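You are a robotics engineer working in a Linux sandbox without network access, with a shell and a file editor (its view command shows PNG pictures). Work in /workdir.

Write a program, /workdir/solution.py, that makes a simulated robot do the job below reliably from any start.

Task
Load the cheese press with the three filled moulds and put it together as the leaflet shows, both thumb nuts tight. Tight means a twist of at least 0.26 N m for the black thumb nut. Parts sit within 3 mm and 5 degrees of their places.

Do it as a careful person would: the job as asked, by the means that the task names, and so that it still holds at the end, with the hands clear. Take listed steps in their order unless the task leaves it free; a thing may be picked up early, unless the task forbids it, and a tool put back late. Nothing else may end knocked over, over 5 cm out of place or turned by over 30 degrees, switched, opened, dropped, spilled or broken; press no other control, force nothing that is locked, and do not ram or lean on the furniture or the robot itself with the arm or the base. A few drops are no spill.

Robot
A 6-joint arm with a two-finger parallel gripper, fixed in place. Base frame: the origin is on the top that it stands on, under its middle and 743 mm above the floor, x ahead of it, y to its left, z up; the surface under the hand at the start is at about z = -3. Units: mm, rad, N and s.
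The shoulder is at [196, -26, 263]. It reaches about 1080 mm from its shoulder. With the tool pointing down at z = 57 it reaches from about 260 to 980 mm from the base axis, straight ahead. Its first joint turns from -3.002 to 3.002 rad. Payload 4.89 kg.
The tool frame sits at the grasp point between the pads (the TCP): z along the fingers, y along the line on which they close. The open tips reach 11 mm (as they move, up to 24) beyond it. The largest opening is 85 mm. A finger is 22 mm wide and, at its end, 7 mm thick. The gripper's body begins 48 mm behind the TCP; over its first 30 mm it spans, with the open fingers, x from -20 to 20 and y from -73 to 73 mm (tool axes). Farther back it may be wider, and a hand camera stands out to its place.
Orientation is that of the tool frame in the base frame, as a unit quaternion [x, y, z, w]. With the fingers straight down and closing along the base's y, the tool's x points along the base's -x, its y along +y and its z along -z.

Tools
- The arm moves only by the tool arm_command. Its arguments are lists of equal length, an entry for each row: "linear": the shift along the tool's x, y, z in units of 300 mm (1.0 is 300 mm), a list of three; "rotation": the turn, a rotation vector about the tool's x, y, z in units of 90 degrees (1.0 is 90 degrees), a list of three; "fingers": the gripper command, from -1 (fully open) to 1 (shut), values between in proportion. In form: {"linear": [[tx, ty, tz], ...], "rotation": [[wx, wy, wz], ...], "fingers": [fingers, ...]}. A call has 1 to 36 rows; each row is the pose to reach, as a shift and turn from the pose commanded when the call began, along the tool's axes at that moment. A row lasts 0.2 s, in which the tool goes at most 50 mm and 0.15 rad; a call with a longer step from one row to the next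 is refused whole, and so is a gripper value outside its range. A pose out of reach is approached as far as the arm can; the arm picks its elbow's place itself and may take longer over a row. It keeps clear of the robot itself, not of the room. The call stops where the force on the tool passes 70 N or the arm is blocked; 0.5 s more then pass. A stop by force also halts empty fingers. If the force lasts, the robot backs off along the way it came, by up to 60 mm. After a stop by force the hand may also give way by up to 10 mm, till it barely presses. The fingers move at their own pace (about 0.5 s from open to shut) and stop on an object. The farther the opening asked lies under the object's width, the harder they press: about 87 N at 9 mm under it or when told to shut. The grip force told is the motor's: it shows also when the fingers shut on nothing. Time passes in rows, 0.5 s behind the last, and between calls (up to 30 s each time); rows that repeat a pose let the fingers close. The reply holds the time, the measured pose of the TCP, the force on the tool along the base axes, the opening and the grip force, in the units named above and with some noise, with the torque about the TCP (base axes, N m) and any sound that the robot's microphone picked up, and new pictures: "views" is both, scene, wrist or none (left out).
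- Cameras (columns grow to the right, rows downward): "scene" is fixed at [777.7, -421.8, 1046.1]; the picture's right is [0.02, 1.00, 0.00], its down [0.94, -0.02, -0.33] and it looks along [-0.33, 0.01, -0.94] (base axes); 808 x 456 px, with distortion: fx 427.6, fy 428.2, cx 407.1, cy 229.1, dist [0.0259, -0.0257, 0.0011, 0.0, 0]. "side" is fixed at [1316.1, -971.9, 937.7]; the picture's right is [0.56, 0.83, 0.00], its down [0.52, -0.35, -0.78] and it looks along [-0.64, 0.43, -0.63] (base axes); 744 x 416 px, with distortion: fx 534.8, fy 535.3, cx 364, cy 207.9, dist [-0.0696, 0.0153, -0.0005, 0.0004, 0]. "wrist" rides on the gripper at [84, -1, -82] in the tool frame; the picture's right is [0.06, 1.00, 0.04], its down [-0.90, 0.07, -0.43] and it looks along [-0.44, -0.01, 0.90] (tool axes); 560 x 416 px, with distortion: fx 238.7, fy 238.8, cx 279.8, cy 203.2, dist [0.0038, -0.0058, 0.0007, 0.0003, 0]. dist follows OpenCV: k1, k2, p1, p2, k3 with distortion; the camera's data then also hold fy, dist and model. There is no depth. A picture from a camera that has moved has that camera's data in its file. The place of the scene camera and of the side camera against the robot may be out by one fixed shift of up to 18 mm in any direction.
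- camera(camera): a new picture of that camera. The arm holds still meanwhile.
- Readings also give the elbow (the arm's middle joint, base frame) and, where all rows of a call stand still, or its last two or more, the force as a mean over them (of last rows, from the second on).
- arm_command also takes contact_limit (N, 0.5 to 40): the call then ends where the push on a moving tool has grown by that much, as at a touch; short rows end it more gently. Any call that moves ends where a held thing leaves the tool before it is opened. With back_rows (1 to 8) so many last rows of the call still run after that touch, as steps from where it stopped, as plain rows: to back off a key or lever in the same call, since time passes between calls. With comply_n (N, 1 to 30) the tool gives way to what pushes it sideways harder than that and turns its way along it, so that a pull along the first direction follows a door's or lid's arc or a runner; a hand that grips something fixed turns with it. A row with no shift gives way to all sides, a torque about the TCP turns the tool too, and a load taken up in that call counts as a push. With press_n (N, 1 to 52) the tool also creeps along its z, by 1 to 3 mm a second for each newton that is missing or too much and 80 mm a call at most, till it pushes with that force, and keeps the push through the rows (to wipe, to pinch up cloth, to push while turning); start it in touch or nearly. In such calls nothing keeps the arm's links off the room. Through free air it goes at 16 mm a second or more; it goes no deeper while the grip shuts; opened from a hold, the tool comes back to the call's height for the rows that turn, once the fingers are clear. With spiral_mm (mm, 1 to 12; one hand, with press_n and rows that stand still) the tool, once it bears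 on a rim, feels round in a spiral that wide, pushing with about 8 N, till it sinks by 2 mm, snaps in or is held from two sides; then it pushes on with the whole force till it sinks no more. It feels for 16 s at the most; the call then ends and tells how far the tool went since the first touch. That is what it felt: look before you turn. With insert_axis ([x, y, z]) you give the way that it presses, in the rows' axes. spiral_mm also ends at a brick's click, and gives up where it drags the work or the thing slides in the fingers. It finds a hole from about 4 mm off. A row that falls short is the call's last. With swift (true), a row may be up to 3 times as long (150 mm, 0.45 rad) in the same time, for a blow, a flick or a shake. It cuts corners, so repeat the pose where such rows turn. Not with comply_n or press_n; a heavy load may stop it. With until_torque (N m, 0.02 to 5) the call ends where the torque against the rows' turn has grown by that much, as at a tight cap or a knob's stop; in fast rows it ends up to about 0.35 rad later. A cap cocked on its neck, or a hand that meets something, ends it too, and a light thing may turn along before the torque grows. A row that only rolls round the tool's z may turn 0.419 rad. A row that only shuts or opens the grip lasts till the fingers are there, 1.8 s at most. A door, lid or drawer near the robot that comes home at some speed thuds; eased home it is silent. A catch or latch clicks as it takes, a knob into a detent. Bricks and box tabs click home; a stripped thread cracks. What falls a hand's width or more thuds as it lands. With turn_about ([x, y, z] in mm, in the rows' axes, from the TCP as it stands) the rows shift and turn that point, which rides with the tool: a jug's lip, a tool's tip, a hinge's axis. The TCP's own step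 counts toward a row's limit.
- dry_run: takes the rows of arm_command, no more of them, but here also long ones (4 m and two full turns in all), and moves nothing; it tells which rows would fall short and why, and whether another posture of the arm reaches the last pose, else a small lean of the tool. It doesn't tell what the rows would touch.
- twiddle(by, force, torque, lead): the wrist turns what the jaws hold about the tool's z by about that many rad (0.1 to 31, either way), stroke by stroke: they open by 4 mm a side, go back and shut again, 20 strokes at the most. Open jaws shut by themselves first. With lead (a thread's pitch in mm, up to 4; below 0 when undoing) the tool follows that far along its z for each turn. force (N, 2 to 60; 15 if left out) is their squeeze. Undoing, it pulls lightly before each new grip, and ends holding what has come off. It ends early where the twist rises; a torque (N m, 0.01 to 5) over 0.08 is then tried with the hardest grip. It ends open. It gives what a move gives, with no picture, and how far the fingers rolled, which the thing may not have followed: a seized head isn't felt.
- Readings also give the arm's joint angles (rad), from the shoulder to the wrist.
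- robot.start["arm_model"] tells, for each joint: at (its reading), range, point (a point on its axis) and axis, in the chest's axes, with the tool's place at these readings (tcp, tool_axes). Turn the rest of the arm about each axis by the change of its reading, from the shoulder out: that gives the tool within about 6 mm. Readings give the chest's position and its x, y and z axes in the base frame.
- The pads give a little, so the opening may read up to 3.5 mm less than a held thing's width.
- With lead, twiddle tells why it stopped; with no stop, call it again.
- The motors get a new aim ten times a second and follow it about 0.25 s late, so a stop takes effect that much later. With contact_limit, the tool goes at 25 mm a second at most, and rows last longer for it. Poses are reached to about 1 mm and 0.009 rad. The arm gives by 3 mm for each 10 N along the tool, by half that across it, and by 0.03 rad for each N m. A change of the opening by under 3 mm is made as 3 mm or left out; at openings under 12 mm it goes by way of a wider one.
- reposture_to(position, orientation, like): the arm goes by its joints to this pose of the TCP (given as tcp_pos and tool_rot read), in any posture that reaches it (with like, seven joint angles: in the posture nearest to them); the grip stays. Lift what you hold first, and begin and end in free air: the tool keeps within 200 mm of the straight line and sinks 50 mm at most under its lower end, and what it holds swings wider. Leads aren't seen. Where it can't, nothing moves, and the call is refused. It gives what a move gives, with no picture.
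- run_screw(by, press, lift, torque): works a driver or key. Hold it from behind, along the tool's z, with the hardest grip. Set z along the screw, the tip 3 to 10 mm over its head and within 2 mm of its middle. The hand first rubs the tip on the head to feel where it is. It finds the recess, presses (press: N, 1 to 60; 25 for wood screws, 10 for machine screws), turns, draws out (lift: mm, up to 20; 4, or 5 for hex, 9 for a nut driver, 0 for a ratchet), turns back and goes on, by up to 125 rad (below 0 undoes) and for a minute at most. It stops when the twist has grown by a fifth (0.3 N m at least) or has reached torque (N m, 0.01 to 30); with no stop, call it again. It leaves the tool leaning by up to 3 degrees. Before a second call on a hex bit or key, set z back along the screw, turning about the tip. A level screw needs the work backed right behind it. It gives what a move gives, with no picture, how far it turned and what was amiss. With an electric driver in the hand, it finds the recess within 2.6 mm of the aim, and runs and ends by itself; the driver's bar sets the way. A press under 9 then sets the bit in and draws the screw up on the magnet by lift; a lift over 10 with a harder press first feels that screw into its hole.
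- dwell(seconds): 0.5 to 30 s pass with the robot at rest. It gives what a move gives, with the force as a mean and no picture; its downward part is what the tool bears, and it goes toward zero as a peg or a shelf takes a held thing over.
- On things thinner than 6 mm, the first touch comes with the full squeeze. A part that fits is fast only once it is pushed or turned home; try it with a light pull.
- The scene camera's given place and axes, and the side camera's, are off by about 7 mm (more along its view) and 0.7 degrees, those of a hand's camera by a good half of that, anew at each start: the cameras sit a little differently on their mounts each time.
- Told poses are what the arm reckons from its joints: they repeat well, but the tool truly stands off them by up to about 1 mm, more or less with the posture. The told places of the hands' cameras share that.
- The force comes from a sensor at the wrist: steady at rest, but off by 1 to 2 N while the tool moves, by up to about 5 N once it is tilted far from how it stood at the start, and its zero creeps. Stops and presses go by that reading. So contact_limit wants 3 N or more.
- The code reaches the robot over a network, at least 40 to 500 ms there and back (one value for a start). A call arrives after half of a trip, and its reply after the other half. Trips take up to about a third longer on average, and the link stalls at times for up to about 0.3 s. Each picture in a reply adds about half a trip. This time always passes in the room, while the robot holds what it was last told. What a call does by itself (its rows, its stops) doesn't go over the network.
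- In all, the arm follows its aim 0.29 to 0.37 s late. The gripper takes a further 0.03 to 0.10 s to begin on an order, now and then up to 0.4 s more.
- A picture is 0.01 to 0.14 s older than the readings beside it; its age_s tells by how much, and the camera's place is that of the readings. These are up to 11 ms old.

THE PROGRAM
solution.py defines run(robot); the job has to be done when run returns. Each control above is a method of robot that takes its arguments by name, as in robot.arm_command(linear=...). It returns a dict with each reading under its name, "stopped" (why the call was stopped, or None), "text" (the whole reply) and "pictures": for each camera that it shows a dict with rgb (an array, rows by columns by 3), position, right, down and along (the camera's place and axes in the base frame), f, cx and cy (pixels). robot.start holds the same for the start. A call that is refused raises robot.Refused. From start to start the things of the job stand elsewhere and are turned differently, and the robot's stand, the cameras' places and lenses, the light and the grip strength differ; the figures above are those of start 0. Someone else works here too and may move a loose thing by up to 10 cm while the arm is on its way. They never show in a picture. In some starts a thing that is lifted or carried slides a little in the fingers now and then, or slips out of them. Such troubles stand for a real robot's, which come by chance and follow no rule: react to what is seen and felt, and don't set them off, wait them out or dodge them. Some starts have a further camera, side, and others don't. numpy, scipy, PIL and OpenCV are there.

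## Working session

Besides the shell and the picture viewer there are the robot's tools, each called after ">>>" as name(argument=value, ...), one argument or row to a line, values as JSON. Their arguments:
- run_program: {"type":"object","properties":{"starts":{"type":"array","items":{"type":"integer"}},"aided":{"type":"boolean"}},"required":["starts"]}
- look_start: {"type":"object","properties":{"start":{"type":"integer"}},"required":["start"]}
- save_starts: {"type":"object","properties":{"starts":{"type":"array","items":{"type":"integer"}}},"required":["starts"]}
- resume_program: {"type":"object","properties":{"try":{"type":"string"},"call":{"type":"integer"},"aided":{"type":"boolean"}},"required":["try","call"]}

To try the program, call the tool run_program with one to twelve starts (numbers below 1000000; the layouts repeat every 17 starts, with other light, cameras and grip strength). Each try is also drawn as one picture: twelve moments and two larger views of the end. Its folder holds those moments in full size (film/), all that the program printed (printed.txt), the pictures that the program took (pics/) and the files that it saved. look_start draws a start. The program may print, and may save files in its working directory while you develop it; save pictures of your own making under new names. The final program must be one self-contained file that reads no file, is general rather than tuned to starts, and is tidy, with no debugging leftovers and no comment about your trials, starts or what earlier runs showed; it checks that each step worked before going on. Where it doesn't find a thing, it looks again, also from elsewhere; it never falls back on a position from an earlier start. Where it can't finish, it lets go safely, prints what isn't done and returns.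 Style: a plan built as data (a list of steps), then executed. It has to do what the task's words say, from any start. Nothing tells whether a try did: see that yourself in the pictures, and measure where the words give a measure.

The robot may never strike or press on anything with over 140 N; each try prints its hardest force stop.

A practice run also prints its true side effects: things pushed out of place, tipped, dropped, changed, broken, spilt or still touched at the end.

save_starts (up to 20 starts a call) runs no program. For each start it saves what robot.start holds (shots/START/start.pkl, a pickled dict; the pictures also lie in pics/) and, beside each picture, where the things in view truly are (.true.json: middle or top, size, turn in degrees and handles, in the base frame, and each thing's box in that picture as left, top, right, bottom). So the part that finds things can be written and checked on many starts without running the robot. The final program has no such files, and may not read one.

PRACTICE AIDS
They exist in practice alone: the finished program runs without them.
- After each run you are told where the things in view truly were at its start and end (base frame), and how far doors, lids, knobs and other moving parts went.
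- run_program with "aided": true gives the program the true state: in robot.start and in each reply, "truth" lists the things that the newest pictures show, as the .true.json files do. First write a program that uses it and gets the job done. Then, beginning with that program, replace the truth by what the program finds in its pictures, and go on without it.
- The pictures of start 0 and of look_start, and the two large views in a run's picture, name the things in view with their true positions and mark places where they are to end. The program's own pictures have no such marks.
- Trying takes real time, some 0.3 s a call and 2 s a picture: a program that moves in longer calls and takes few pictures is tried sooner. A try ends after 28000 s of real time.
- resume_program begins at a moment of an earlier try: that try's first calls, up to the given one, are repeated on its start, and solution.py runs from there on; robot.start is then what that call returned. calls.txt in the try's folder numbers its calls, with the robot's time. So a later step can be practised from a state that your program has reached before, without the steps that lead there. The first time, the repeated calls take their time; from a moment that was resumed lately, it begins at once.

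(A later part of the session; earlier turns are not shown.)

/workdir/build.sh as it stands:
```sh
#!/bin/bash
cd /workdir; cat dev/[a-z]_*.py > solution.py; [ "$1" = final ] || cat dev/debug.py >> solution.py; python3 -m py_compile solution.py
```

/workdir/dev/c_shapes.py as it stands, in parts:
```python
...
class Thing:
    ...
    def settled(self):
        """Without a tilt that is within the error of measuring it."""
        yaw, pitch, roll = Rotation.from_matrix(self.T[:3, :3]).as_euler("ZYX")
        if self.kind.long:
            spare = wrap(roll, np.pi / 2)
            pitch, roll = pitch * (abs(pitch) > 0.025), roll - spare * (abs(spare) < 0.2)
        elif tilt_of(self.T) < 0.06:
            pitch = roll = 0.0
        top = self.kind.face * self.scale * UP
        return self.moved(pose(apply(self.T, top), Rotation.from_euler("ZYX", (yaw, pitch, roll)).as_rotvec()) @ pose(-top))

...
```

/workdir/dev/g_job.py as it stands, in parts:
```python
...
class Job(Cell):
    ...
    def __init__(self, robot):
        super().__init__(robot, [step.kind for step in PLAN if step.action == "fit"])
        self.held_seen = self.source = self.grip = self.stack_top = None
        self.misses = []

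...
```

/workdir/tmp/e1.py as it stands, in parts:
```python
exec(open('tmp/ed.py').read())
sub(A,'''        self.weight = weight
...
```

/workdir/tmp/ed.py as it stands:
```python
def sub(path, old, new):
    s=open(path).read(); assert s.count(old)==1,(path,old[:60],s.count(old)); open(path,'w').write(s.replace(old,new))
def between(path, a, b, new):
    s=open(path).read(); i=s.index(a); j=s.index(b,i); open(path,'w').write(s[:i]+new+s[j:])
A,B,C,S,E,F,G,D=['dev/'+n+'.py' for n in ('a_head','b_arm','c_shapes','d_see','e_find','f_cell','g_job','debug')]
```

```bash
cd /workdir && python3 - <<'E'
exec(open('tmp/ed.py').read())
sub(G,'if step.action == "fit"])','if step.action in ("fit", "mount")])')
E
./build.sh; python3 tmp/story.py runs/020_* | cut -c1-200 | grep -v "mount thumb"; grep -h "felt top" runs/020_*/dbg.txt | awk '{printf "%s ", $NF}'; echo; for r in runs/020_*; do grep -h "lowered" $r/dbg.txt | awk '{printf "%s ", $4}'; echo; done; grep -h "STEP feel\|STEP mount" runs/020_*/dbg.txt
```

```text
== runs/020_start14
 [66] fit mould -68.0: ic(0,0.87)
 real 1224 cpu 224
== runs/020_start16
 [65] fit mould -68.0: ic(0,0.93)
 [243] fit steel bar 0.0: low15.1 low15.8
 real 1494 cpu 253
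== runs/020_start17
 [46] fit mould 0.0: slide
 [68] fit mould -68.0: ic- s ih(0,0.91) slide
 [112] fit mould 68.0: SLIP <126 mould has left the fingers> s ih(0,0.91)
 [240] fit spring -122.0: low-3.6
 real 1015 cpu 153
== runs/020_start18
 [189] fit spring -122.0: low-3.2
 [212] fit spring 122.0: low-2.9
 [235] fit steel bar 0.0: low15.4 low17.1 low15.5 low16.7 low17.6
 real 1186 cpu 173
== runs/020_start21
 [46] fit mould 0.0: SLIP <60 mould has left the fingers> s ih(0,0.85)
 [217] fit spring -122.0: low-2.9
 real 1447 cpu 248
== runs/020_start25
 [191] fit spring -122.0: <204 spring did not come up> s ih(1,0.78) ih(0,0.75) low47.8
 [247] fit spring 122.0: low-3.4
 real 1484 cpu 277
== runs/020_start30
 [25] fit drip block 0.0: slide
 [67] fit mould -68.0: low4.8
 [168] fit wooden bar 0.0: low4.7
 [191] fit spring -122.0: slide slide low-4.3 refind!
 real 1306 cpu 213
== runs/020_start32
 [26] fit drip block 0.0: ic(9,0.87) low3.1 low3.1 low2.9 low2.9 low2.6 low2.8 refind= low2.6
 real 1517 cpu 265
1.11 -0.26 0.96 -0.42 2.13 -0.67 2.38 -0.53 2.07 0.11 1.95 0.54 1.47 0.23 1.53 -0.52 
-0.6 1.0 0.3 0.4 -0.8 -0.4 0.1 -0.5 -2.3 -0.2 0.9 
-0.1 -0.2 0.8 1.1 0.0 0.0 0.1 -1.0 -1.1 0.6 15.1 15.8 0.4 
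-0.9 0.9 -1.4 -0.0 0.1 0.0 0.4 0.1 -3.6 -0.5 -0.3 
-0.7 0.9 -0.3 0.7 0.6 1.0 -0.7 -0.7 -3.2 -2.9 15.4 17.1 15.5 16.7 17.6 0.4 
0.1 0.4 -0.0 0.5 0.2 0.6 0.0 1.1 -2.9 0.7 0.3 
-0.4 2.5 1.0 1.1 -1.0 1.0 -0.9 -0.6 47.8 -2.3 -3.4 2.4 
-0.5 -0.1 4.8 0.7 0.2 0.3 0.3 4.7 -4.3 0.6 0.6 
3.1 3.1 2.9 2.9 2.6 2.8 2.4 2.6 2.4 1.5 1.4 0.8 -0.6 0.3 0.9 0.4 0.8 0.4 -0.5 -2.2 -0.2 -0.2 
[263 448s] === STEP feel stack 0.0 real 578
[266 457s] === STEP mount thumb nut -122.0 real 593
[269 554s] === STEP feel stack 0.0 real 676
[272 565s] === STEP mount thumb nut -122.0 real 692
[305 525s] === STEP feel stack 0.0 real 661
[308 535s] === STEP mount thumb nut -122.0 real 677
[271 518s] === STEP feel stack 0.0 real 677
[274 528s] === STEP mount thumb nut -122.0 real 694
[281 557s] === STEP feel stack 0.0 real 686
[284 567s] === STEP mount thumb nut -122.0 real 701
[292 523s] === STEP feel stack 0.0 real 677
[295 532s] === STEP mount thumb nut -122.0 real 691
[269 509s] === STEP feel stack 0.0 real 663
[272 519s] === STEP mount thumb nut -122.0 real 678
[318 600s] === STEP feel stack 0.0 real 753
[321 610s] === STEP mount thumb nut -122.0 real 765
```

```bash
cd /workdir && cat tmp/seg.py tmp/shown.py; python3 tmp/seg.py 020_start25 196 250 | cut -c1-210
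```

```text
import sys,re
a,b=int(sys.argv[2]),int(sys.argv[3])
for l in open('runs/'+sys.argv[1]+'/dbg.txt'):
    m=re.match(r'\[(\d+) (\d+)s\] (.*)',l)
    if m and a<=int(m[1])<=b:
        t=re.sub(r'\s+',' ',m[3]).replace(', ',',').replace("'contact_limit'",'cl').replace('stopped in row ','r').replace('the push on the tool','push')
        if not t.startswith('TROUBLE in') or len(sys.argv)>4 or True: print(m[1],t[:190])
# shown.py RUN "[call numbers]" scale ncols : pictures with the models drawn in
exec(open('dev/load.py').read())
L=pickle.load(open('runs/'+sys.argv[1]+'/log.pkl','rb')); sc=float(sys.argv[3]); ims=[]
for n in eval(sys.argv[2]):
    r=min(L,key=lambda r:abs(r['n']-n)); v=log_view(r)
    im=cv2.resize(list(r['pictures'].values())[0]['rgb'],None,fx=sc,fy=sc,interpolation=cv2.INTER_CUBIC).copy()
    th=[unpack(t) for t in [r['base']]+r['loose']+r['fitted']]
    if r['held']: h=unpack(r['held']); th.append(h.moved(v.tool@h.T))
    for t in th if len(sys.argv)<6 else []:
        P=t.point(t.kind.edges(t.local(v.T[:3,3]))[0]); ok=v.shows(P)
        for o in th:
            if o is not t: ok&=~o.hides(v.T[:3,3],P)
        for p in v.project(P[ok]): im[min(int((p[1]+.5)*sc),len(im)-1),int((p[0]+.5)*sc)]=(255,0,255)
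    cv2.putText(im,f"{r['n']} {r['tag']}",(5,20),0,0.6,(255,255,0),2); ims.append(cv2.resize(im,(int(560*sc),int(416*sc))))
sheet(ims,int(sys.argv[4]))
196  . 4 [488.1,10.1,72.5] roll 2.059 F [-0.3,0.1,-0.4] M [0.0,-0.04,0.01] o 36.1 0.2 
197  shows check_there spring 0.8
198  . 12 {cl: 6} [487.7,10.1,40.9] roll 2.059 F [-0.5,0.3,-0.5] M [-0.05,-0.08,0.01] o 36.1 0.0 
199  shows check_there spring 0.67
200  . 2 [487.6,10.2,40.9] roll 2.059 F [-0.3,0.3,-0.2] M [-0.04,-0.05,-0.01] o 17.7 19.1 
202  . 5 {cl: 14} [487.6,10.1,57.6] roll 2.059 F [-0.3,0.3,2.6] M [-0.04,-0.04,-0.01] o 12.4 0.1 STOP r5: the force on the tool changed by as much as was asked 
203  . 2 [487.4,10.0,55.9] roll 2.059 F [0.1,-0.1,-0.2] M [0.01,0.01,-0.02] o 22.3 0.1 
204  . 3 [487.6,10.1,101.0] roll 2.059 F [-0.1,0.2,-0.3] M [-0.04,-0.01,-0.03] o 22.3 0.0 
204 TROUBLE in take the spring did not come up
204 TROUBLE in fit the spring did not come up
205  . 2 [487.7,10.1,101.0] roll 2.059 F [-0.3,0.2,-0.4] M [-0.03,-0.03,-0.04] o 32.4 0.0 
206  . 3 [487.8,10.1,146.2] roll 2.059 F [-0.4,0.2,-0.8] M [-0.04,-0.02,-0.04] o 32.4 0.0 
207  . 29 [485.0,-40.7,329.6] roll -1.939 F [0.2,0.5,-0.9] M [-0.06,0.04,-0.06] o 85.1 0.1 
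208 suspects [487.3 9.86 34.48] [([430.0,73.0,35.0],0.74),([487.0,7.0,35.0],0.65),([487.0,16.0,9.0],0.65),([436.0,85.0,9.0],0.14)]
209  . 8 [451.9,52.4,105.6] roll -2.594 F [-0.3,0.0,-0.1] M [0.0,-0.03,-0.01] o 85.1 0.0 
211  . 13 [409.7,51.2,105.7] roll -1.051 F [0.0,0.4,0.0] M [-0.05,-0.01,0.0] o 85.1 0.1 
213  . 13 [409.1,93.7,105.0] roll 0.653 F [0.1,-0.4,-0.7] M [0.05,0.0,0.0] o 85.1 0.1 
215  . 13 [451.1,94.5,104.9] roll 2.238 F [-0.1,0.2,-0.4] M [-0.03,-0.03,0.0] o 85.1 0.1 
216 inspect hunt spring [430.3 72.9 20.5] yaw 0.0 tilt 0.0 sc 0.74 -> spring [427.5 84.1 -2.9] yaw 0.0 tilt 1.0 sc 0.78 
217  . 4 [511.6,24.3,105.5] roll 2.264 F [-0.6,0.5,-1.0] M [-0.07,-0.08,0.0] o 85.1 0.1 
219  . 13 [469.6,30.1,105.4] roll 0.686 F [0.0,0.1,0.2] M [0.0,0.01,0.0] o 85.1 0.1 
221  . 13 [463.1,-10.3,105.0] roll -0.993 F [-0.6,0.2,-0.8] M [-0.03,-0.1,-0.02] o 85.1 0.1 
223  . 13 [504.9,-17.1,105.1] roll -2.538 F [-0.4,0.9,-0.1] M [-0.12,-0.06,-0.02] o 85.1 0.0 
224 inspect hunt spring [487.3 6.9 20.5] yaw 0.0 tilt 0.0 sc 0.65 -> spring [488.6 9.9 4.6] yaw -160.0 tilt 0.5 sc 0.75 
224  grip spring 24.5 lean 0 w 18 open 25 depth 16 slack 6.3
224  grip spring 0.0 lean 0 w 18 open 36 depth 16 slack 6.3
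224  grip spring 0.0 lean 0 w 18 open 36 depth 16 slack 6.3
225  . 6 [391.9,118.6,187.7] roll -2.4 F [0.1,0.2,0.1] M [-0.03,0.0,-0.01] o 85.1 0.2 
226 scan + ['spring [427.4 85. 0.5] yaw 0.0 tilt 0.0 sc 0.87','spring [488.5 10.4 0.8] yaw 0.0 tilt 0.0 sc 0.83'] - []
226  grip spring 0.1 lean 0 w 18 open 36 depth 16 slack 6.3
227  . 4 [427.5,84.8,103.0] roll -2.491 F [-0.4,0.4,0.0] M [-0.05,-0.06,-0.02] o 85.1 0.0 
228  shows close_in spring 0.84
228 approach spring [426.7 85.5 -4.5] yaw 0.0 tilt 0.0 sc 0.84
228  grip spring 0.0 lean 0 w 18 open 36 depth 16 slack 6.3
229  . 5 [426.8,85.3,65.1] roll -2.489 F [-0.3,0.6,0.2] M [-0.1,-0.03,0.02] o 36.1 0.1 
230  . 12 {cl: 6} [427.1,85.4,33.4] roll -2.487 F [-0.1,0.0,0.0] M [-0.01,0.01,0.01] o 36.1 0.0 
231  . 2 [427.0,85.4,33.4] roll -2.487 F [-0.1,-0.2,-0.1] M [0.04,0.01,0.01] o 17.7 20.0 
233  . 5 {cl: 14} [426.9,85.5,49.1] roll -2.487 F [-0.3,0.1,-1.1] M [-0.01,-0.05,-0.01] o 17.7 20.1 
234  . 5 [426.5,85.6,98.5] roll -2.487 F [-0.2,0.2,-0.7] M [-0.04,-0.03,-0.01] o 17.7 19.6 
235  hold True 
235 held spring [-0. -0. 38.] yaw -45.2 tilt 179.8 sc 0.84 seen d [0.03 0. 0.02] r [ 0. 0. -0.] sc 0.59
236  . 20 [453.4,-446.8,208.3] roll -2.471 F [-0.1,0.5,-0.6] M [-0.07,0.02,0.01] o 17.7 19.3 
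237  hold True 
237  base True d [1.18 0.93 0. ] r [0. 0. 0.24] sc 0.50 [0.5,0.51]
238  . 3 [453.1,-447.4,197.0] roll -2.473 F [0.1,0.0,-0.6] M [-0.01,0.01,0.02] o 17.7 20.3 
239  . 15 {cl: 5} [452.9,-447.1,187.3] roll -2.473 F [-0.3,0.9,-0.1] M [-0.08,0.0,0.0] o 17.7 19.8 STOP r13: the force on the tool changed by as much as was asked 
239 lowered 47.8 spring [ 0.37 0.06 47.75] F [-0.3 0.9 -0.1]
240  . 4 {cl: np.float64(12.0)} [452.7,-447.1,197.0] roll -2.473 F [0.0,0.1,-0.6] M [-0.02,0.03,0.0] o 17.7 19.6 
241  . 2 [452.8,-447.2,196.9] roll -2.473 F [-0.2,0.5,-0.4] M [-0.09,0.0,-0.02] o 17.7 19.4 
242  . 15 {cl: 5} [452.7,-447.5,182.6] roll -2.473 F [0.3,0.2,0.1] M [-0.03,0.06,0.01] o 17.7 19.3 
243  . 11 {cl: 10} [452.7,-447.2,151.4] roll -2.473 F [-0.1,0.5,-0.3] M [-0.06,-0.02,0.0] o 17.7 19.6 
244  . 18 {cl: 5} [451.7,-446.6,140.8] roll -2.473 F [-0.2,0.2,1.1] M [-0.08,-0.04,0.0] o 17.7 19.6 STOP r16: the force on the tool changed by as much as was asked 
244 lowered -2.3 spring [-1. 1.02 -2.26] F [-0.2 0.2 1.1]
245  . 2 [451.7,-446.6,140.8] roll -2.473 F [-0.3,0.4,0.0] M [-0.07,-0.03,0.01] o 27.6 0.1 
246  . 3 [452.1,-446.9,185.9] roll -2.473 F [-0.4,0.4,-0.6] M [-0.07,-0.04,0.0] o 27.6 0.0 
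247  base True d [0.86 0.84 0. ] r [0. 0. 0.14] sc 0.45 [0.45,0.45]
247  sits True d [-1.21 0.29 0.17] r [0. 0. 0.] sc 0.56
247 === STEP fit spring 122.0 real 565
247  grip spring 0.1 lean 0 w 18 open 36 depth 16 slack 6.3
247  grip spring 0.1 lean 0 w 18 open 36 depth 16 slack 6.3
248  . 13 [465.7,53.5,188.2] roll -2.295 F [-0.2,0.3,-0.3] M [-0.03,-0.03,-0.03] o 85.1 0.0 
249  . 2 [464.4,53.5,189.3] roll -2.295 F [0.1,0.6,-0.3] M [-0.08,0.0,-0.01] o 85.1 0.1 
250 scan + ['spring [487.9 11.3 0.7] yaw 0.0 tilt 0.0 sc 0.80','steel bar [541.1 -47.1 13.9] yaw 170.8 tilt 0.2 sc 0.65'] - []
250  grip spring 0.1 lean 0 w 18 open 36 depth 16 slack 6.3
```

```bash
cd /workdir && python3 tmp/seg.py 020_start30 78 90 | cut -c1-170; echo; python3 tmp/seg.py 020_start30 180 226 | cut -c1-170
```

```text
78  . 5 {cl: 14} [611.6,-722.0,63.9] roll -0.017 F [-0.6,0.3,-1.2] M [-0.04,-0.08,-0.01] o 54.0 27.3 
79  . 5 [612.0,-722.1,112.9] roll -0.016 F [-0.1,0.7,-1.2] M [-0.09,0.01,-0.02] o 54.0 27.7 
80  hold True 
80 held mould [ 0.3 -0. 52.8] yaw 119.9 tilt 180.0 sc 0.71 seen d [0.14 0. 0.09] r [-0. -0.05 0. ] sc 0.60
81  . 34 [667.0,-394.8,99.1] roll -2.812 F [-0.5,0.7,-0.4] M [-0.08,-0.07,0.0] o 54.0 28.5 
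82  hold True 
82  base True d [ 0.1 -0.26 0. ] r [0. 0. 0.12] sc 0.51 [0.51,0.5]
83  . 3 [667.0,-394.7,84.2] roll -2.815 F [-0.8,1.3,-0.3] M [-0.17,-0.11,0.0] o 54.0 27.8 
84  . 31 {cl: 5} [667.2,-395.1,69.8] roll -2.815 F [-0.3,0.4,0.6] M [-0.07,-0.14,0.0] o 54.0 27.6 STOP r20: the force on the tool changed by as much as was asked 
85  . 16 {'press_n': 10} [666.9,-395.5,69.7] roll -2.817 F [-1.4,-0.3,8.7] M [0.07,0.01,0.03] o 54.0 27.9 
85 lowered 4.8 mould [-0.16 0.69 4.76] F [-0.79 -0.25 8.53]
86  . 2 [666.9,-395.4,69.7] roll -2.817 F [-0.7,0.4,-0.1] M [-0.05,-0.09,-0.01] o 64.0 0.0 
87  . 3 [666.7,-395.2,109.5] roll -2.817 F [-0.5,0.8,-0.5] M [-0.1,-0.07,-0.01] o 64.0 0.1 
88  base True d [-0.04 -0.34 -0. ] r [0. 0. 0.07] sc 0.52 [0.52,0.52]
88  sits True d [ 0.33 -1.1 -0.04] r [0. 0. 0.] sc 0.73
88 === STEP fit mould 68.0 real 262
88  grip mould 0.1 lean 0 w 54 open 72 depth 32 slack 12.9
88  grip mould 0.1 lean 0 w 54 open 72 depth 32 slack 12.9
89  . 9 [543.7,-526.5,200.0] roll -2.848 F [-1.1,-0.4,-0.4] M [0.06,-0.15,-0.01] o 84.8 0.0 
90 scan + ['mould [ 556.9 -573.8 -1.7] yaw 0.0 tilt 0.0 sc 0.92','follower [ 617.9 -549.1 -2.4] yaw 0.0 tilt 0.0 sc 0.79'] - []
90  grip mould 0.0 lean 0 w 54 open 72 depth 32 slack 12.9

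180  . 5 [584.9,-73.8,103.1] roll -0.26 F [-0.4,0.5,-0.4] M [-0.07,-0.07,-0.01] o 32.4 68.3 
181  hold True 
181 held wooden bar [ 0. 0. 25.2] yaw -0.0 tilt 179.9 sc 0.70 seen d [-0. -0.03 0.12] r [-0. -0.04 -0.01] sc 0.28
182  . 16 [606.2,-356.2,217.7] roll -0.223 F [-0.3,0.7,-1.1] M [-0.08,-0.03,-0.01] o 32.4 68.4 
183  hold True 
183  base True d [ 0.81 -0.59 0. ] r [0. 0. 0.11] sc 0.82 [0.82,0.82]
184  . 3 [606.5,-356.0,204.9] roll -0.223 F [-0.6,0.4,-1.1] M [-0.03,-0.08,0.0] o 32.4 69.1 
185  . 17 {cl: 5} [605.8,-356.1,188.2] roll -0.223 F [-1.2,0.2,-0.7] M [-0.04,-0.17,-0.01] o 32.4 68.6 
186  . 18 {cl: 10} [606.3,-356.2,136.1] roll -0.223 F [-1.4,0.8,-0.8] M [-0.1,-0.2,0.01] o 32.4 68.6 
187  . 22 {cl: 5} [606.1,-356.4,130.7] roll -0.223 F [-0.9,0.1,0.5] M [-0.01,-0.1,0.0] o 32.4 68.8 STOP r10: the force on the tool changed by as much as was asked 
188  . 16 {'press_n': 10} [606.4,-356.7,130.6] roll -0.223 F [-1.7,1.2,9.0] M [-0.01,-0.03,0.0] o 32.4 68.8 
188 lowered 4.7 wooden bar [-0.86 0.13 4.73] F [-2.07 1.1 8.36]
189  . 2 [606.5,-356.7,130.7] roll -0.223 F [-1.0,0.2,0.0] M [-0.02,-0.16,0.0] o 42.4 0.1 
190  . 3 [605.4,-356.4,170.6] roll -0.225 F [-0.9,0.2,0.2] M [-0.02,-0.12,0.0] o 42.4 0.0 
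191  base True d [ 0.58 -0.43 0. ] r [0. 0. 0.2] sc 0.40 [0.4,0.4]
191  sits True d [ 0.8 -0.67 1.5 ] r [0. 0. 0.39] sc 0.66
191 === STEP fit spring -122.0 real 479
191  grip spring 0.0 lean 0 w 20 open 38 depth 18 slack 7.3
191  grip spring 0.1 lean 0 w 20 open 38 depth 18 slack 7.3
191  grip spring 0.0 lean 0 w 20 open 38 depth 18 slack 7.3
192  . 10 [580.1,38.9,186.8] roll -0.182 F [-1.6,1.1,-0.1] M [-0.14,-0.23,0.0] o 85.2 0.1 
193  . 2 [579.4,37.9,188.6] roll -0.183 F [-1.1,0.9,-0.3] M [-0.11,-0.15,-0.01] o 85.2 0.1 
194 scan + ['spring [529.8 37. -2.1] yaw 0.0 tilt 0.0 sc 0.89','spring [484.2 62.1 -1.3] yaw 0.0 tilt 0.0 sc 0.89','steel bar [589.3 -21.4 12. ] yaw 176.4 tilt 0.4 sc 0.6
194  grip spring 0.0 lean 0 w 20 open 38 depth 18 slack 7.3
195  . 4 [530.2,37.1,102.6] roll -0.206 F [-0.5,0.4,0.5] M [-0.04,-0.06,0.02] o 85.2 0.2 
196  shows close_in spring 0.87
196 approach spring [529.4 37. 1.2] yaw 0.0 tilt 0.0 sc 0.89
196  grip spring 0.0 lean 0 w 20 open 38 depth 18 slack 7.3
197  . 4 [529.4,36.9,75.3] roll -0.206 F [-1.3,0.6,0.2] M [-0.07,-0.18,-0.01] o 39.2 0.1 
198  shows check_there spring 0.75
199  . 13 {cl: 6} [529.3,36.8,41.2] roll -0.208 F [-0.5,0.3,-0.4] M [-0.04,-0.05,0.02] o 39.2 0.1 
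200  shows check_there spring 0.59
201  . 2 [529.2,36.8,41.4] roll -0.208 F [-0.5,1.0,0.8] M [-0.13,-0.09,0.0] o 20.4 35.7 
203  . 5 {cl: 14} [529.4,37.0,56.6] roll -0.208 F [-1.4,0.6,-0.1] M [-0.07,-0.2,-0.01] o 20.4 35.9 
204  . 5 [529.6,37.0,105.6] roll -0.208 F [-0.4,0.7,-1.1] M [-0.1,-0.05,0.0] o 20.4 34.5 
205  hold True 
205 held spring [ 0.2 -0. 40.1] yaw 179.9 tilt 179.8 sc 0.89 seen d [ 0.06 -0. 0.04] r [ 0. 0. -0.] sc 0.43
206  . 19 [716.7,-425.4,233.4] roll -1.747 F [-1.2,0.9,-0.6] M [-0.11,-0.15,0.0] o 20.4 35.0 
207  hold False SLIDE d [-3.86 0.01 -0.59] r [-0. 0.65 0. ] sc 0.89
208  . 2 [714.8,-429.7,232.1] roll -1.756 F [-1.6,0.9,0.0] M [-0.1,-0.23,0.0] o 20.4 35.0 
209  hold False SLIDE d [ 0.73 -0.16 2.92] r [0.01 5.77 0. ] sc 0.89
210  . 2 [713.2,-430.8,235.0] roll -1.792 F [-0.4,0.5,-0.7] M [-0.05,-0.04,-0.02] o 20.4 35.5 
211  hold True 
211  base True d [ 0.17 0.04 -0. ] r [0. 0. 0.27] sc 0.59 [0.59,0.59]
212  . 3 [713.2,-430.8,220.8] roll -1.792 F [-1.1,0.3,-0.6] M [-0.02,-0.16,-0.03] o 20.4 35.0 
213  . 16 {cl: 5} [713.4,-430.7,205.6] roll -1.792 F [0.2,1.8,-0.3] M [-0.17,-0.1,-0.02] o 20.4 34.7 
214  . 12 {cl: 10} [714.4,-430.1,170.9] roll -1.791 F [3.1,2.7,1.6] M [-0.1,-0.06,-0.02] o 20.4 34.9 
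215  . 23 {cl: 5} [714.5,-430.0,166.9] roll -1.789 F [-0.8,1.6,0.6] M [-0.13,-0.12,-0.02] o 20.4 35.0 STOP r7: the force on the tool changed by as much as was asked 
216  . 16 {'press_n': 10} [713.9,-430.8,154.9] roll -1.791 F [-1.8,2.8,9.6] M [-0.02,-0.03,0.0] o 20.4 35.3 
216 lowered -4.3 spring [-0.72 -0.45 -4.26] F [-0.82 2.6 6.92]
217  . 2 [713.9,-430.8,155.2] roll -1.792 F [-0.9,0.6,0.0] M [-0.07,-0.13,-0.02] o 30.4 0.0 
218  . 3 [711.0,-435.2,195.1] roll -1.798 F [-0.9,0.6,-0.3] M [-0.06,-0.12,-0.02] o 30.4 0.0 
220  . 5 [567.8,-415.3,242.9] roll -1.901 F [-0.5,0.4,-0.1] M [-0.03,-0.07,0.01] o 85.2 0.0 
222  . 13 [546.2,-318.4,242.6] roll -0.25 F [-0.6,0.3,-0.1] M [-0.02,-0.09,0.0] o 85.2 0.1 
224  . 13 [642.9,-296.6,242.7] roll 1.459 F [-0.9,0.6,0.2] M [-0.07,-0.13,0.0] o 85.2 0.1 
226  . 13 [665.1,-393.8,242.1] roll 2.943 F [-1.4,0.4,-0.5] M [-0.05,-0.18,0.0] o 85.2 0.0 
```

```bash
cd /workdir && python3 tmp/seg.py 020_start32 26 112 | grep -v "^[0-9]*  \. [0-9]* \[" | cut -c1-170
```

```text
26 leaflet leaflet [ 363.5 -479.5 -2. ] yaw 93.5 tilt 61.5 sc 0.54 
26 === STEP fit drip block 0.0 real 103
26  grip drip block 0.9 lean 0 w 58 open 76 depth 13 slack 5.4
26  grip drip block 0.9 lean 0 w 58 open 76 depth 13 slack 5.4
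28 scan + ['drip block [ 507.9 -167.9 5.5] yaw 175.3 tilt 1.6 sc 0.88','wooden bar [521.7 -57.8 18.1] yaw 172.9 tilt 0.2 sc 0.54'] - []
28  grip drip block 0.5 lean -1 w 58 open 76 depth 13 slack 5.4
38 inspect close_in drip block [ 507.9 -167.9 5.5] yaw 175.3 tilt 1.6 sc 0.88 -> drip block [ 508. -166.5 6.6] yaw 175.3 tilt 9.4 sc 0.87 
38 approach drip block [ 508.1 -169.3 6.3] yaw 175.3 tilt 0.0 sc 0.87
38  grip drip block 0.5 lean 0 w 58 open 76 depth 13 slack 5.4
41  shows check_there drip block 0.56
42  . 11 {cl: 6} [488.0,-167.9,29.1] roll 2.555 F [-0.8,-0.4,0.1] M [0.07,-0.12,0.02] o 76.4 0.0 
43  shows check_there drip block 0.37
46  . 6 {cl: 14} [487.9,-167.8,44.8] roll 2.555 F [-0.6,-0.6,-2.8] M [0.06,-0.07,0.03] o 59.3 58.0 
48  hold True 
48 held drip block [20. -0. 22.8] yaw 180.0 tilt 180.0 sc 0.87 seen d [ 0.31 0.01 -0.14] r [ 0. -0.01 0.01] sc 0.43
50  hold True 
50  base True d [-0.01 0.15 -0. ] r [0. 0. 0.04] sc 0.67 [0.67,0.67]
52  . 24 {cl: 5} [519.4,-334.0,37.0] roll 2.047 F [-0.4,0.2,-0.6] M [-0.04,-0.18,0.0] o 59.3 57.9 STOP r15: the force on the tool changed by as much as was asked 
53  . 16 {'press_n': 10} [519.1,-333.9,35.8] roll 2.047 F [-1.5,0.1,8.6] M [-0.15,-0.3,-0.04] o 59.3 58.2 
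53 lowered 3.1 drip block [ 0.45 -0.6 3.14] F [-2.15 0.19 8.36]
54  . 4 {cl: np.float64(20.36)} [518.9,-333.9,42.1] roll 2.047 F [-0.5,-0.3,-2.0] M [0.04,-0.07,0.0] o 59.3 57.9 
56  . 23 {cl: 5} [518.4,-332.9,36.1] roll 2.046 F [-0.8,0.0,-1.1] M [-0.03,-0.16,0.0] o 59.3 57.5 STOP r14: the force on the tool changed by as much as was asked 
57  . 16 {'press_n': 10} [518.9,-332.8,35.9] roll 2.047 F [-1.5,0.4,9.0] M [-0.13,-0.35,0.08] o 59.3 57.9 
57 lowered 3.1 drip block [0.37 0.76 3.13] F [-2.08 0.61 8.98]
58  . 4 {cl: np.float64(20.98)} [518.6,-333.0,42.9] roll 2.051 F [-0.3,-0.2,-1.9] M [0.04,-0.03,-0.01] o 59.3 58.4 
60  . 24 {cl: 5} [519.2,-334.6,36.0] roll 2.046 F [-0.2,0.6,1.1] M [-0.15,0.15,0.01] o 59.3 57.8 STOP r14: the force on the tool changed by as much as was asked 
61  . 16 {'press_n': 10} [519.4,-334.5,35.7] roll 2.051 F [-0.4,1.3,8.8] M [-0.27,0.01,-0.05] o 59.3 57.6 
61 lowered 2.9 drip block [ 0.47 -1.3 2.91] F [-1.47 2.62 8.51]
62  . 4 {cl: np.float64(20.509999999999998)} [518.8,-334.3,42.3] roll 2.046 F [-0.4,-0.4,-1.6] M [0.06,-0.07,0.01] o 59.3 57.4 
64  . 24 {cl: 5} [519.1,-333.4,36.9] roll 2.042 F [-1.7,-0.7,-1.0] M [0.07,-0.04,0.0] o 59.3 57.9 STOP r13: the force on the tool changed by as much as was asked 
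65  . 16 {'press_n': 10} [519.1,-333.9,35.7] roll 2.051 F [-3.4,-0.8,8.9] M [-0.17,0.0,0.01] o 59.3 56.8 
65 lowered 2.9 drip block [ 0.26 -0.54 2.87] F [-3.42 -0.14 8.33]
66  . 4 {cl: np.float64(20.33)} [518.8,-333.2,41.9] roll 2.047 F [-0.5,-0.5,-1.8] M [0.07,-0.07,-0.01] o 59.3 57.1 
68  . 24 {cl: 5} [518.2,-334.0,35.7] roll 2.046 F [-0.5,-0.2,0.6] M [0.0,0.0,-0.01] o 59.3 56.9 STOP r14: the force on the tool changed by as much as was asked 
69  . 16 {'press_n': 10} [518.4,-334.3,35.4] roll 2.049 F [-1.7,1.2,9.1] M [-0.24,-0.11,-0.03] o 59.3 56.8 
69 lowered 2.6 drip block [-0.54 -0.78 2.56] F [-1.46 1.35 8.43]
70  . 4 {cl: np.float64(20.43)} [518.0,-333.5,42.9] roll 2.046 F [-0.5,-0.3,-1.7] M [0.04,-0.09,0.03] o 59.3 57.3 
72  . 24 {cl: 5} [519.6,-334.9,36.5] roll 2.049 F [-1.0,-1.1,-0.9] M [0.15,0.04,0.01] o 59.3 57.3 STOP r14: the force on the tool changed by as much as was asked 
73  . 16 {'press_n': 10} [519.4,-335.2,35.7] roll 2.053 F [-2.8,3.1,9.9] M [-0.14,0.03,-0.07] o 59.3 57.0 
73 lowered 2.8 drip block [ 0.15 -1.71 2.78] F [-2.98 2.67 8.88]
74  . 4 {cl: np.float64(20.880000000000003)} [519.8,-334.9,42.9] roll 2.049 F [-0.7,-0.5,-1.7] M [0.05,-0.12,0.0] o 59.3 56.6 
82 refind seat True d [-0.02 0.4 0. ] r [ 0. 0. -0.03] sc 0.71
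84  hold True 
84  base True d [ 0.05 -0.16 -0. ] r [ 0. 0. -0.12] sc 0.66 [0.66,0.66]
86  . 24 {cl: 5} [557.9,-324.6,35.8] roll -1.037 F [-0.2,-0.2,0.7] M [0.07,-0.17,-0.01] o 58.7 56.3 STOP r15: the force on the tool changed by as much as was asked 
87  . 16 {'press_n': 10} [558.6,-325.1,35.5] roll -1.038 F [-1.0,-0.4,9.7] M [0.33,-0.17,-0.08] o 58.7 55.9 
87 lowered 2.4 drip block [ 0.97 -0.53 2.43] F [-0.92 0.35 8.48]
88  . 4 {cl: np.float64(20.48)} [558.2,-325.2,43.1] roll -1.037 F [-1.0,-0.5,-1.2] M [0.11,-0.18,0.01] o 58.7 56.3 
90  . 24 {cl: 5} [557.5,-323.9,36.7] roll -1.025 F [-0.1,-0.4,0.1] M [0.11,-0.09,0.01] o 58.7 56.2 STOP r14: the force on the tool changed by as much as was asked 
91  . 16 {'press_n': 10} [557.8,-323.9,35.6] roll -1.028 F [0.6,0.3,9.1] M [0.44,-0.25,-0.06] o 58.7 56.9 
91 lowered 2.6 drip block [0.39 1. 2.58] F [0.14 0.3 8.32]
92  . 4 {cl: np.float64(20.32)} [557.2,-323.8,42.7] roll -1.025 F [-0.6,-0.2,-1.4] M [0.04,-0.12,0.0] o 58.7 55.8 
94  . 24 {cl: 5} [558.0,-325.4,36.3] roll -1.035 F [-0.4,-0.4,0.4] M [0.12,-0.17,0.0] o 58.7 56.3 STOP r14: the force on the tool changed by as much as was asked 
95  . 16 {'press_n': 10} [558.7,-325.9,35.4] roll -1.04 F [0.3,1.0,9.2] M [0.37,-0.31,0.0] o 58.7 55.9 
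95 lowered 2.4 drip block [ 0.83 -1.45 2.37] F [-0.33 1.03 8.37]
96  . 4 {cl: np.float64(20.369999999999997)} [557.8,-325.7,42.9] roll -1.035 F [-0.5,-0.7,-1.6] M [0.1,-0.12,0.0] o 58.7 56.1 
98  . 24 {cl: 5} [558.9,-324.2,38.7] roll -1.026 F [-0.2,-0.8,-1.2] M [0.12,-0.06,0.01] o 58.7 55.4 STOP r12: the force on the tool changed by as much as was asked 
99  . 16 {'press_n': 10} [558.5,-324.3,34.5] roll -1.031 F [-3.3,0.7,8.8] M [0.36,-0.16,0.04] o 58.7 55.8 
99 lowered 1.5 drip block [0.88 0.56 1.54] F [-3.45 0.22 7.84]
100  . 5 {cl: np.float64(19.84)} [558.4,-323.9,42.6] roll -1.026 F [-0.4,-0.8,-1.6] M [0.13,-0.09,0.01] o 58.7 54.4 
102  . 24 {cl: 5} [557.1,-324.8,35.7] roll -1.025 F [-0.5,0.2,1.0] M [0.21,-0.27,0.03] o 58.3 54.6 STOP r15: the force on the tool changed by as much as was asked 
103  . 16 {'press_n': 10} [557.5,-324.6,34.5] roll -1.038 F [-0.7,1.2,7.8] M [0.37,-0.24,0.0] o 58.3 54.2 
103 lowered 1.4 drip block [-0.08 0.19 1.43] F [-0.28 1.39 8.25]
104  . 5 {cl: np.float64(20.25)} [556.2,-324.5,43.1] roll -1.038 F [-0.9,-0.6,-1.9] M [0.09,-0.18,0.02] o 58.3 55.2 
106  . 24 {cl: 5} [559.1,-325.7,37.8] roll -1.026 F [-1.0,-0.8,-1.0] M [0.12,-0.05,0.02] o 58.3 54.3 STOP r12: the force on the tool changed by as much as was asked 
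107  . 16 {'press_n': 10} [558.8,-325.6,33.8] roll -1.035 F [-4.9,4.0,10.6] M [0.07,0.18,0.38] o 58.3 53.7 
107 lowered 0.8 drip block [ 0.92 -0.98 0.78] F [-4.39 1.08 7.84]
110  base True d [-0.04 -0.09 -0. ] r [ 0. 0. -0.14] sc 0.51 [0.51,0.52]
110  sits True d [ 0.61 0.05 -0.48] r [0. 0. 0.03] sc 0.92
110 === STEP fit mould 0.0 real 355
110  grip mould 0.4 lean 0 w 48 open 66 depth 29 slack 11.5
110  grip mould 13.1 lean -5 w 48 open 66 depth 29 slack 11.5
110  grip mould 0.3 lean 0 w 48 open 66 depth 29 slack 11.5
110  grip mould 0.3 lean 0 w 48 open 66 depth 29 slack 11.5
112 scan + ['mould [ 529.4 -535.4 5.7] yaw 0.0 tilt 0.0 sc 0.92','mould [ 497.2 -594.4 3.7] yaw 0.0 tilt 0.0 sc 0.83','follower [ 662. -538.2 2.6] yaw 0.0 tilt 0.0 sc 0.8
112  grip mould 0.1 lean 0 w 48 open 66 depth 29 slack 11.5
```

```bash
cd /workdir && python3 - <<'E'
exec(open('tmp/ed.py').read())
sub(C,'(abs(spare) < 0.2)','(abs(spare) < (10 / self.kind.width) ** 2)')
E
./build.sh
```

```text
(no output)
```

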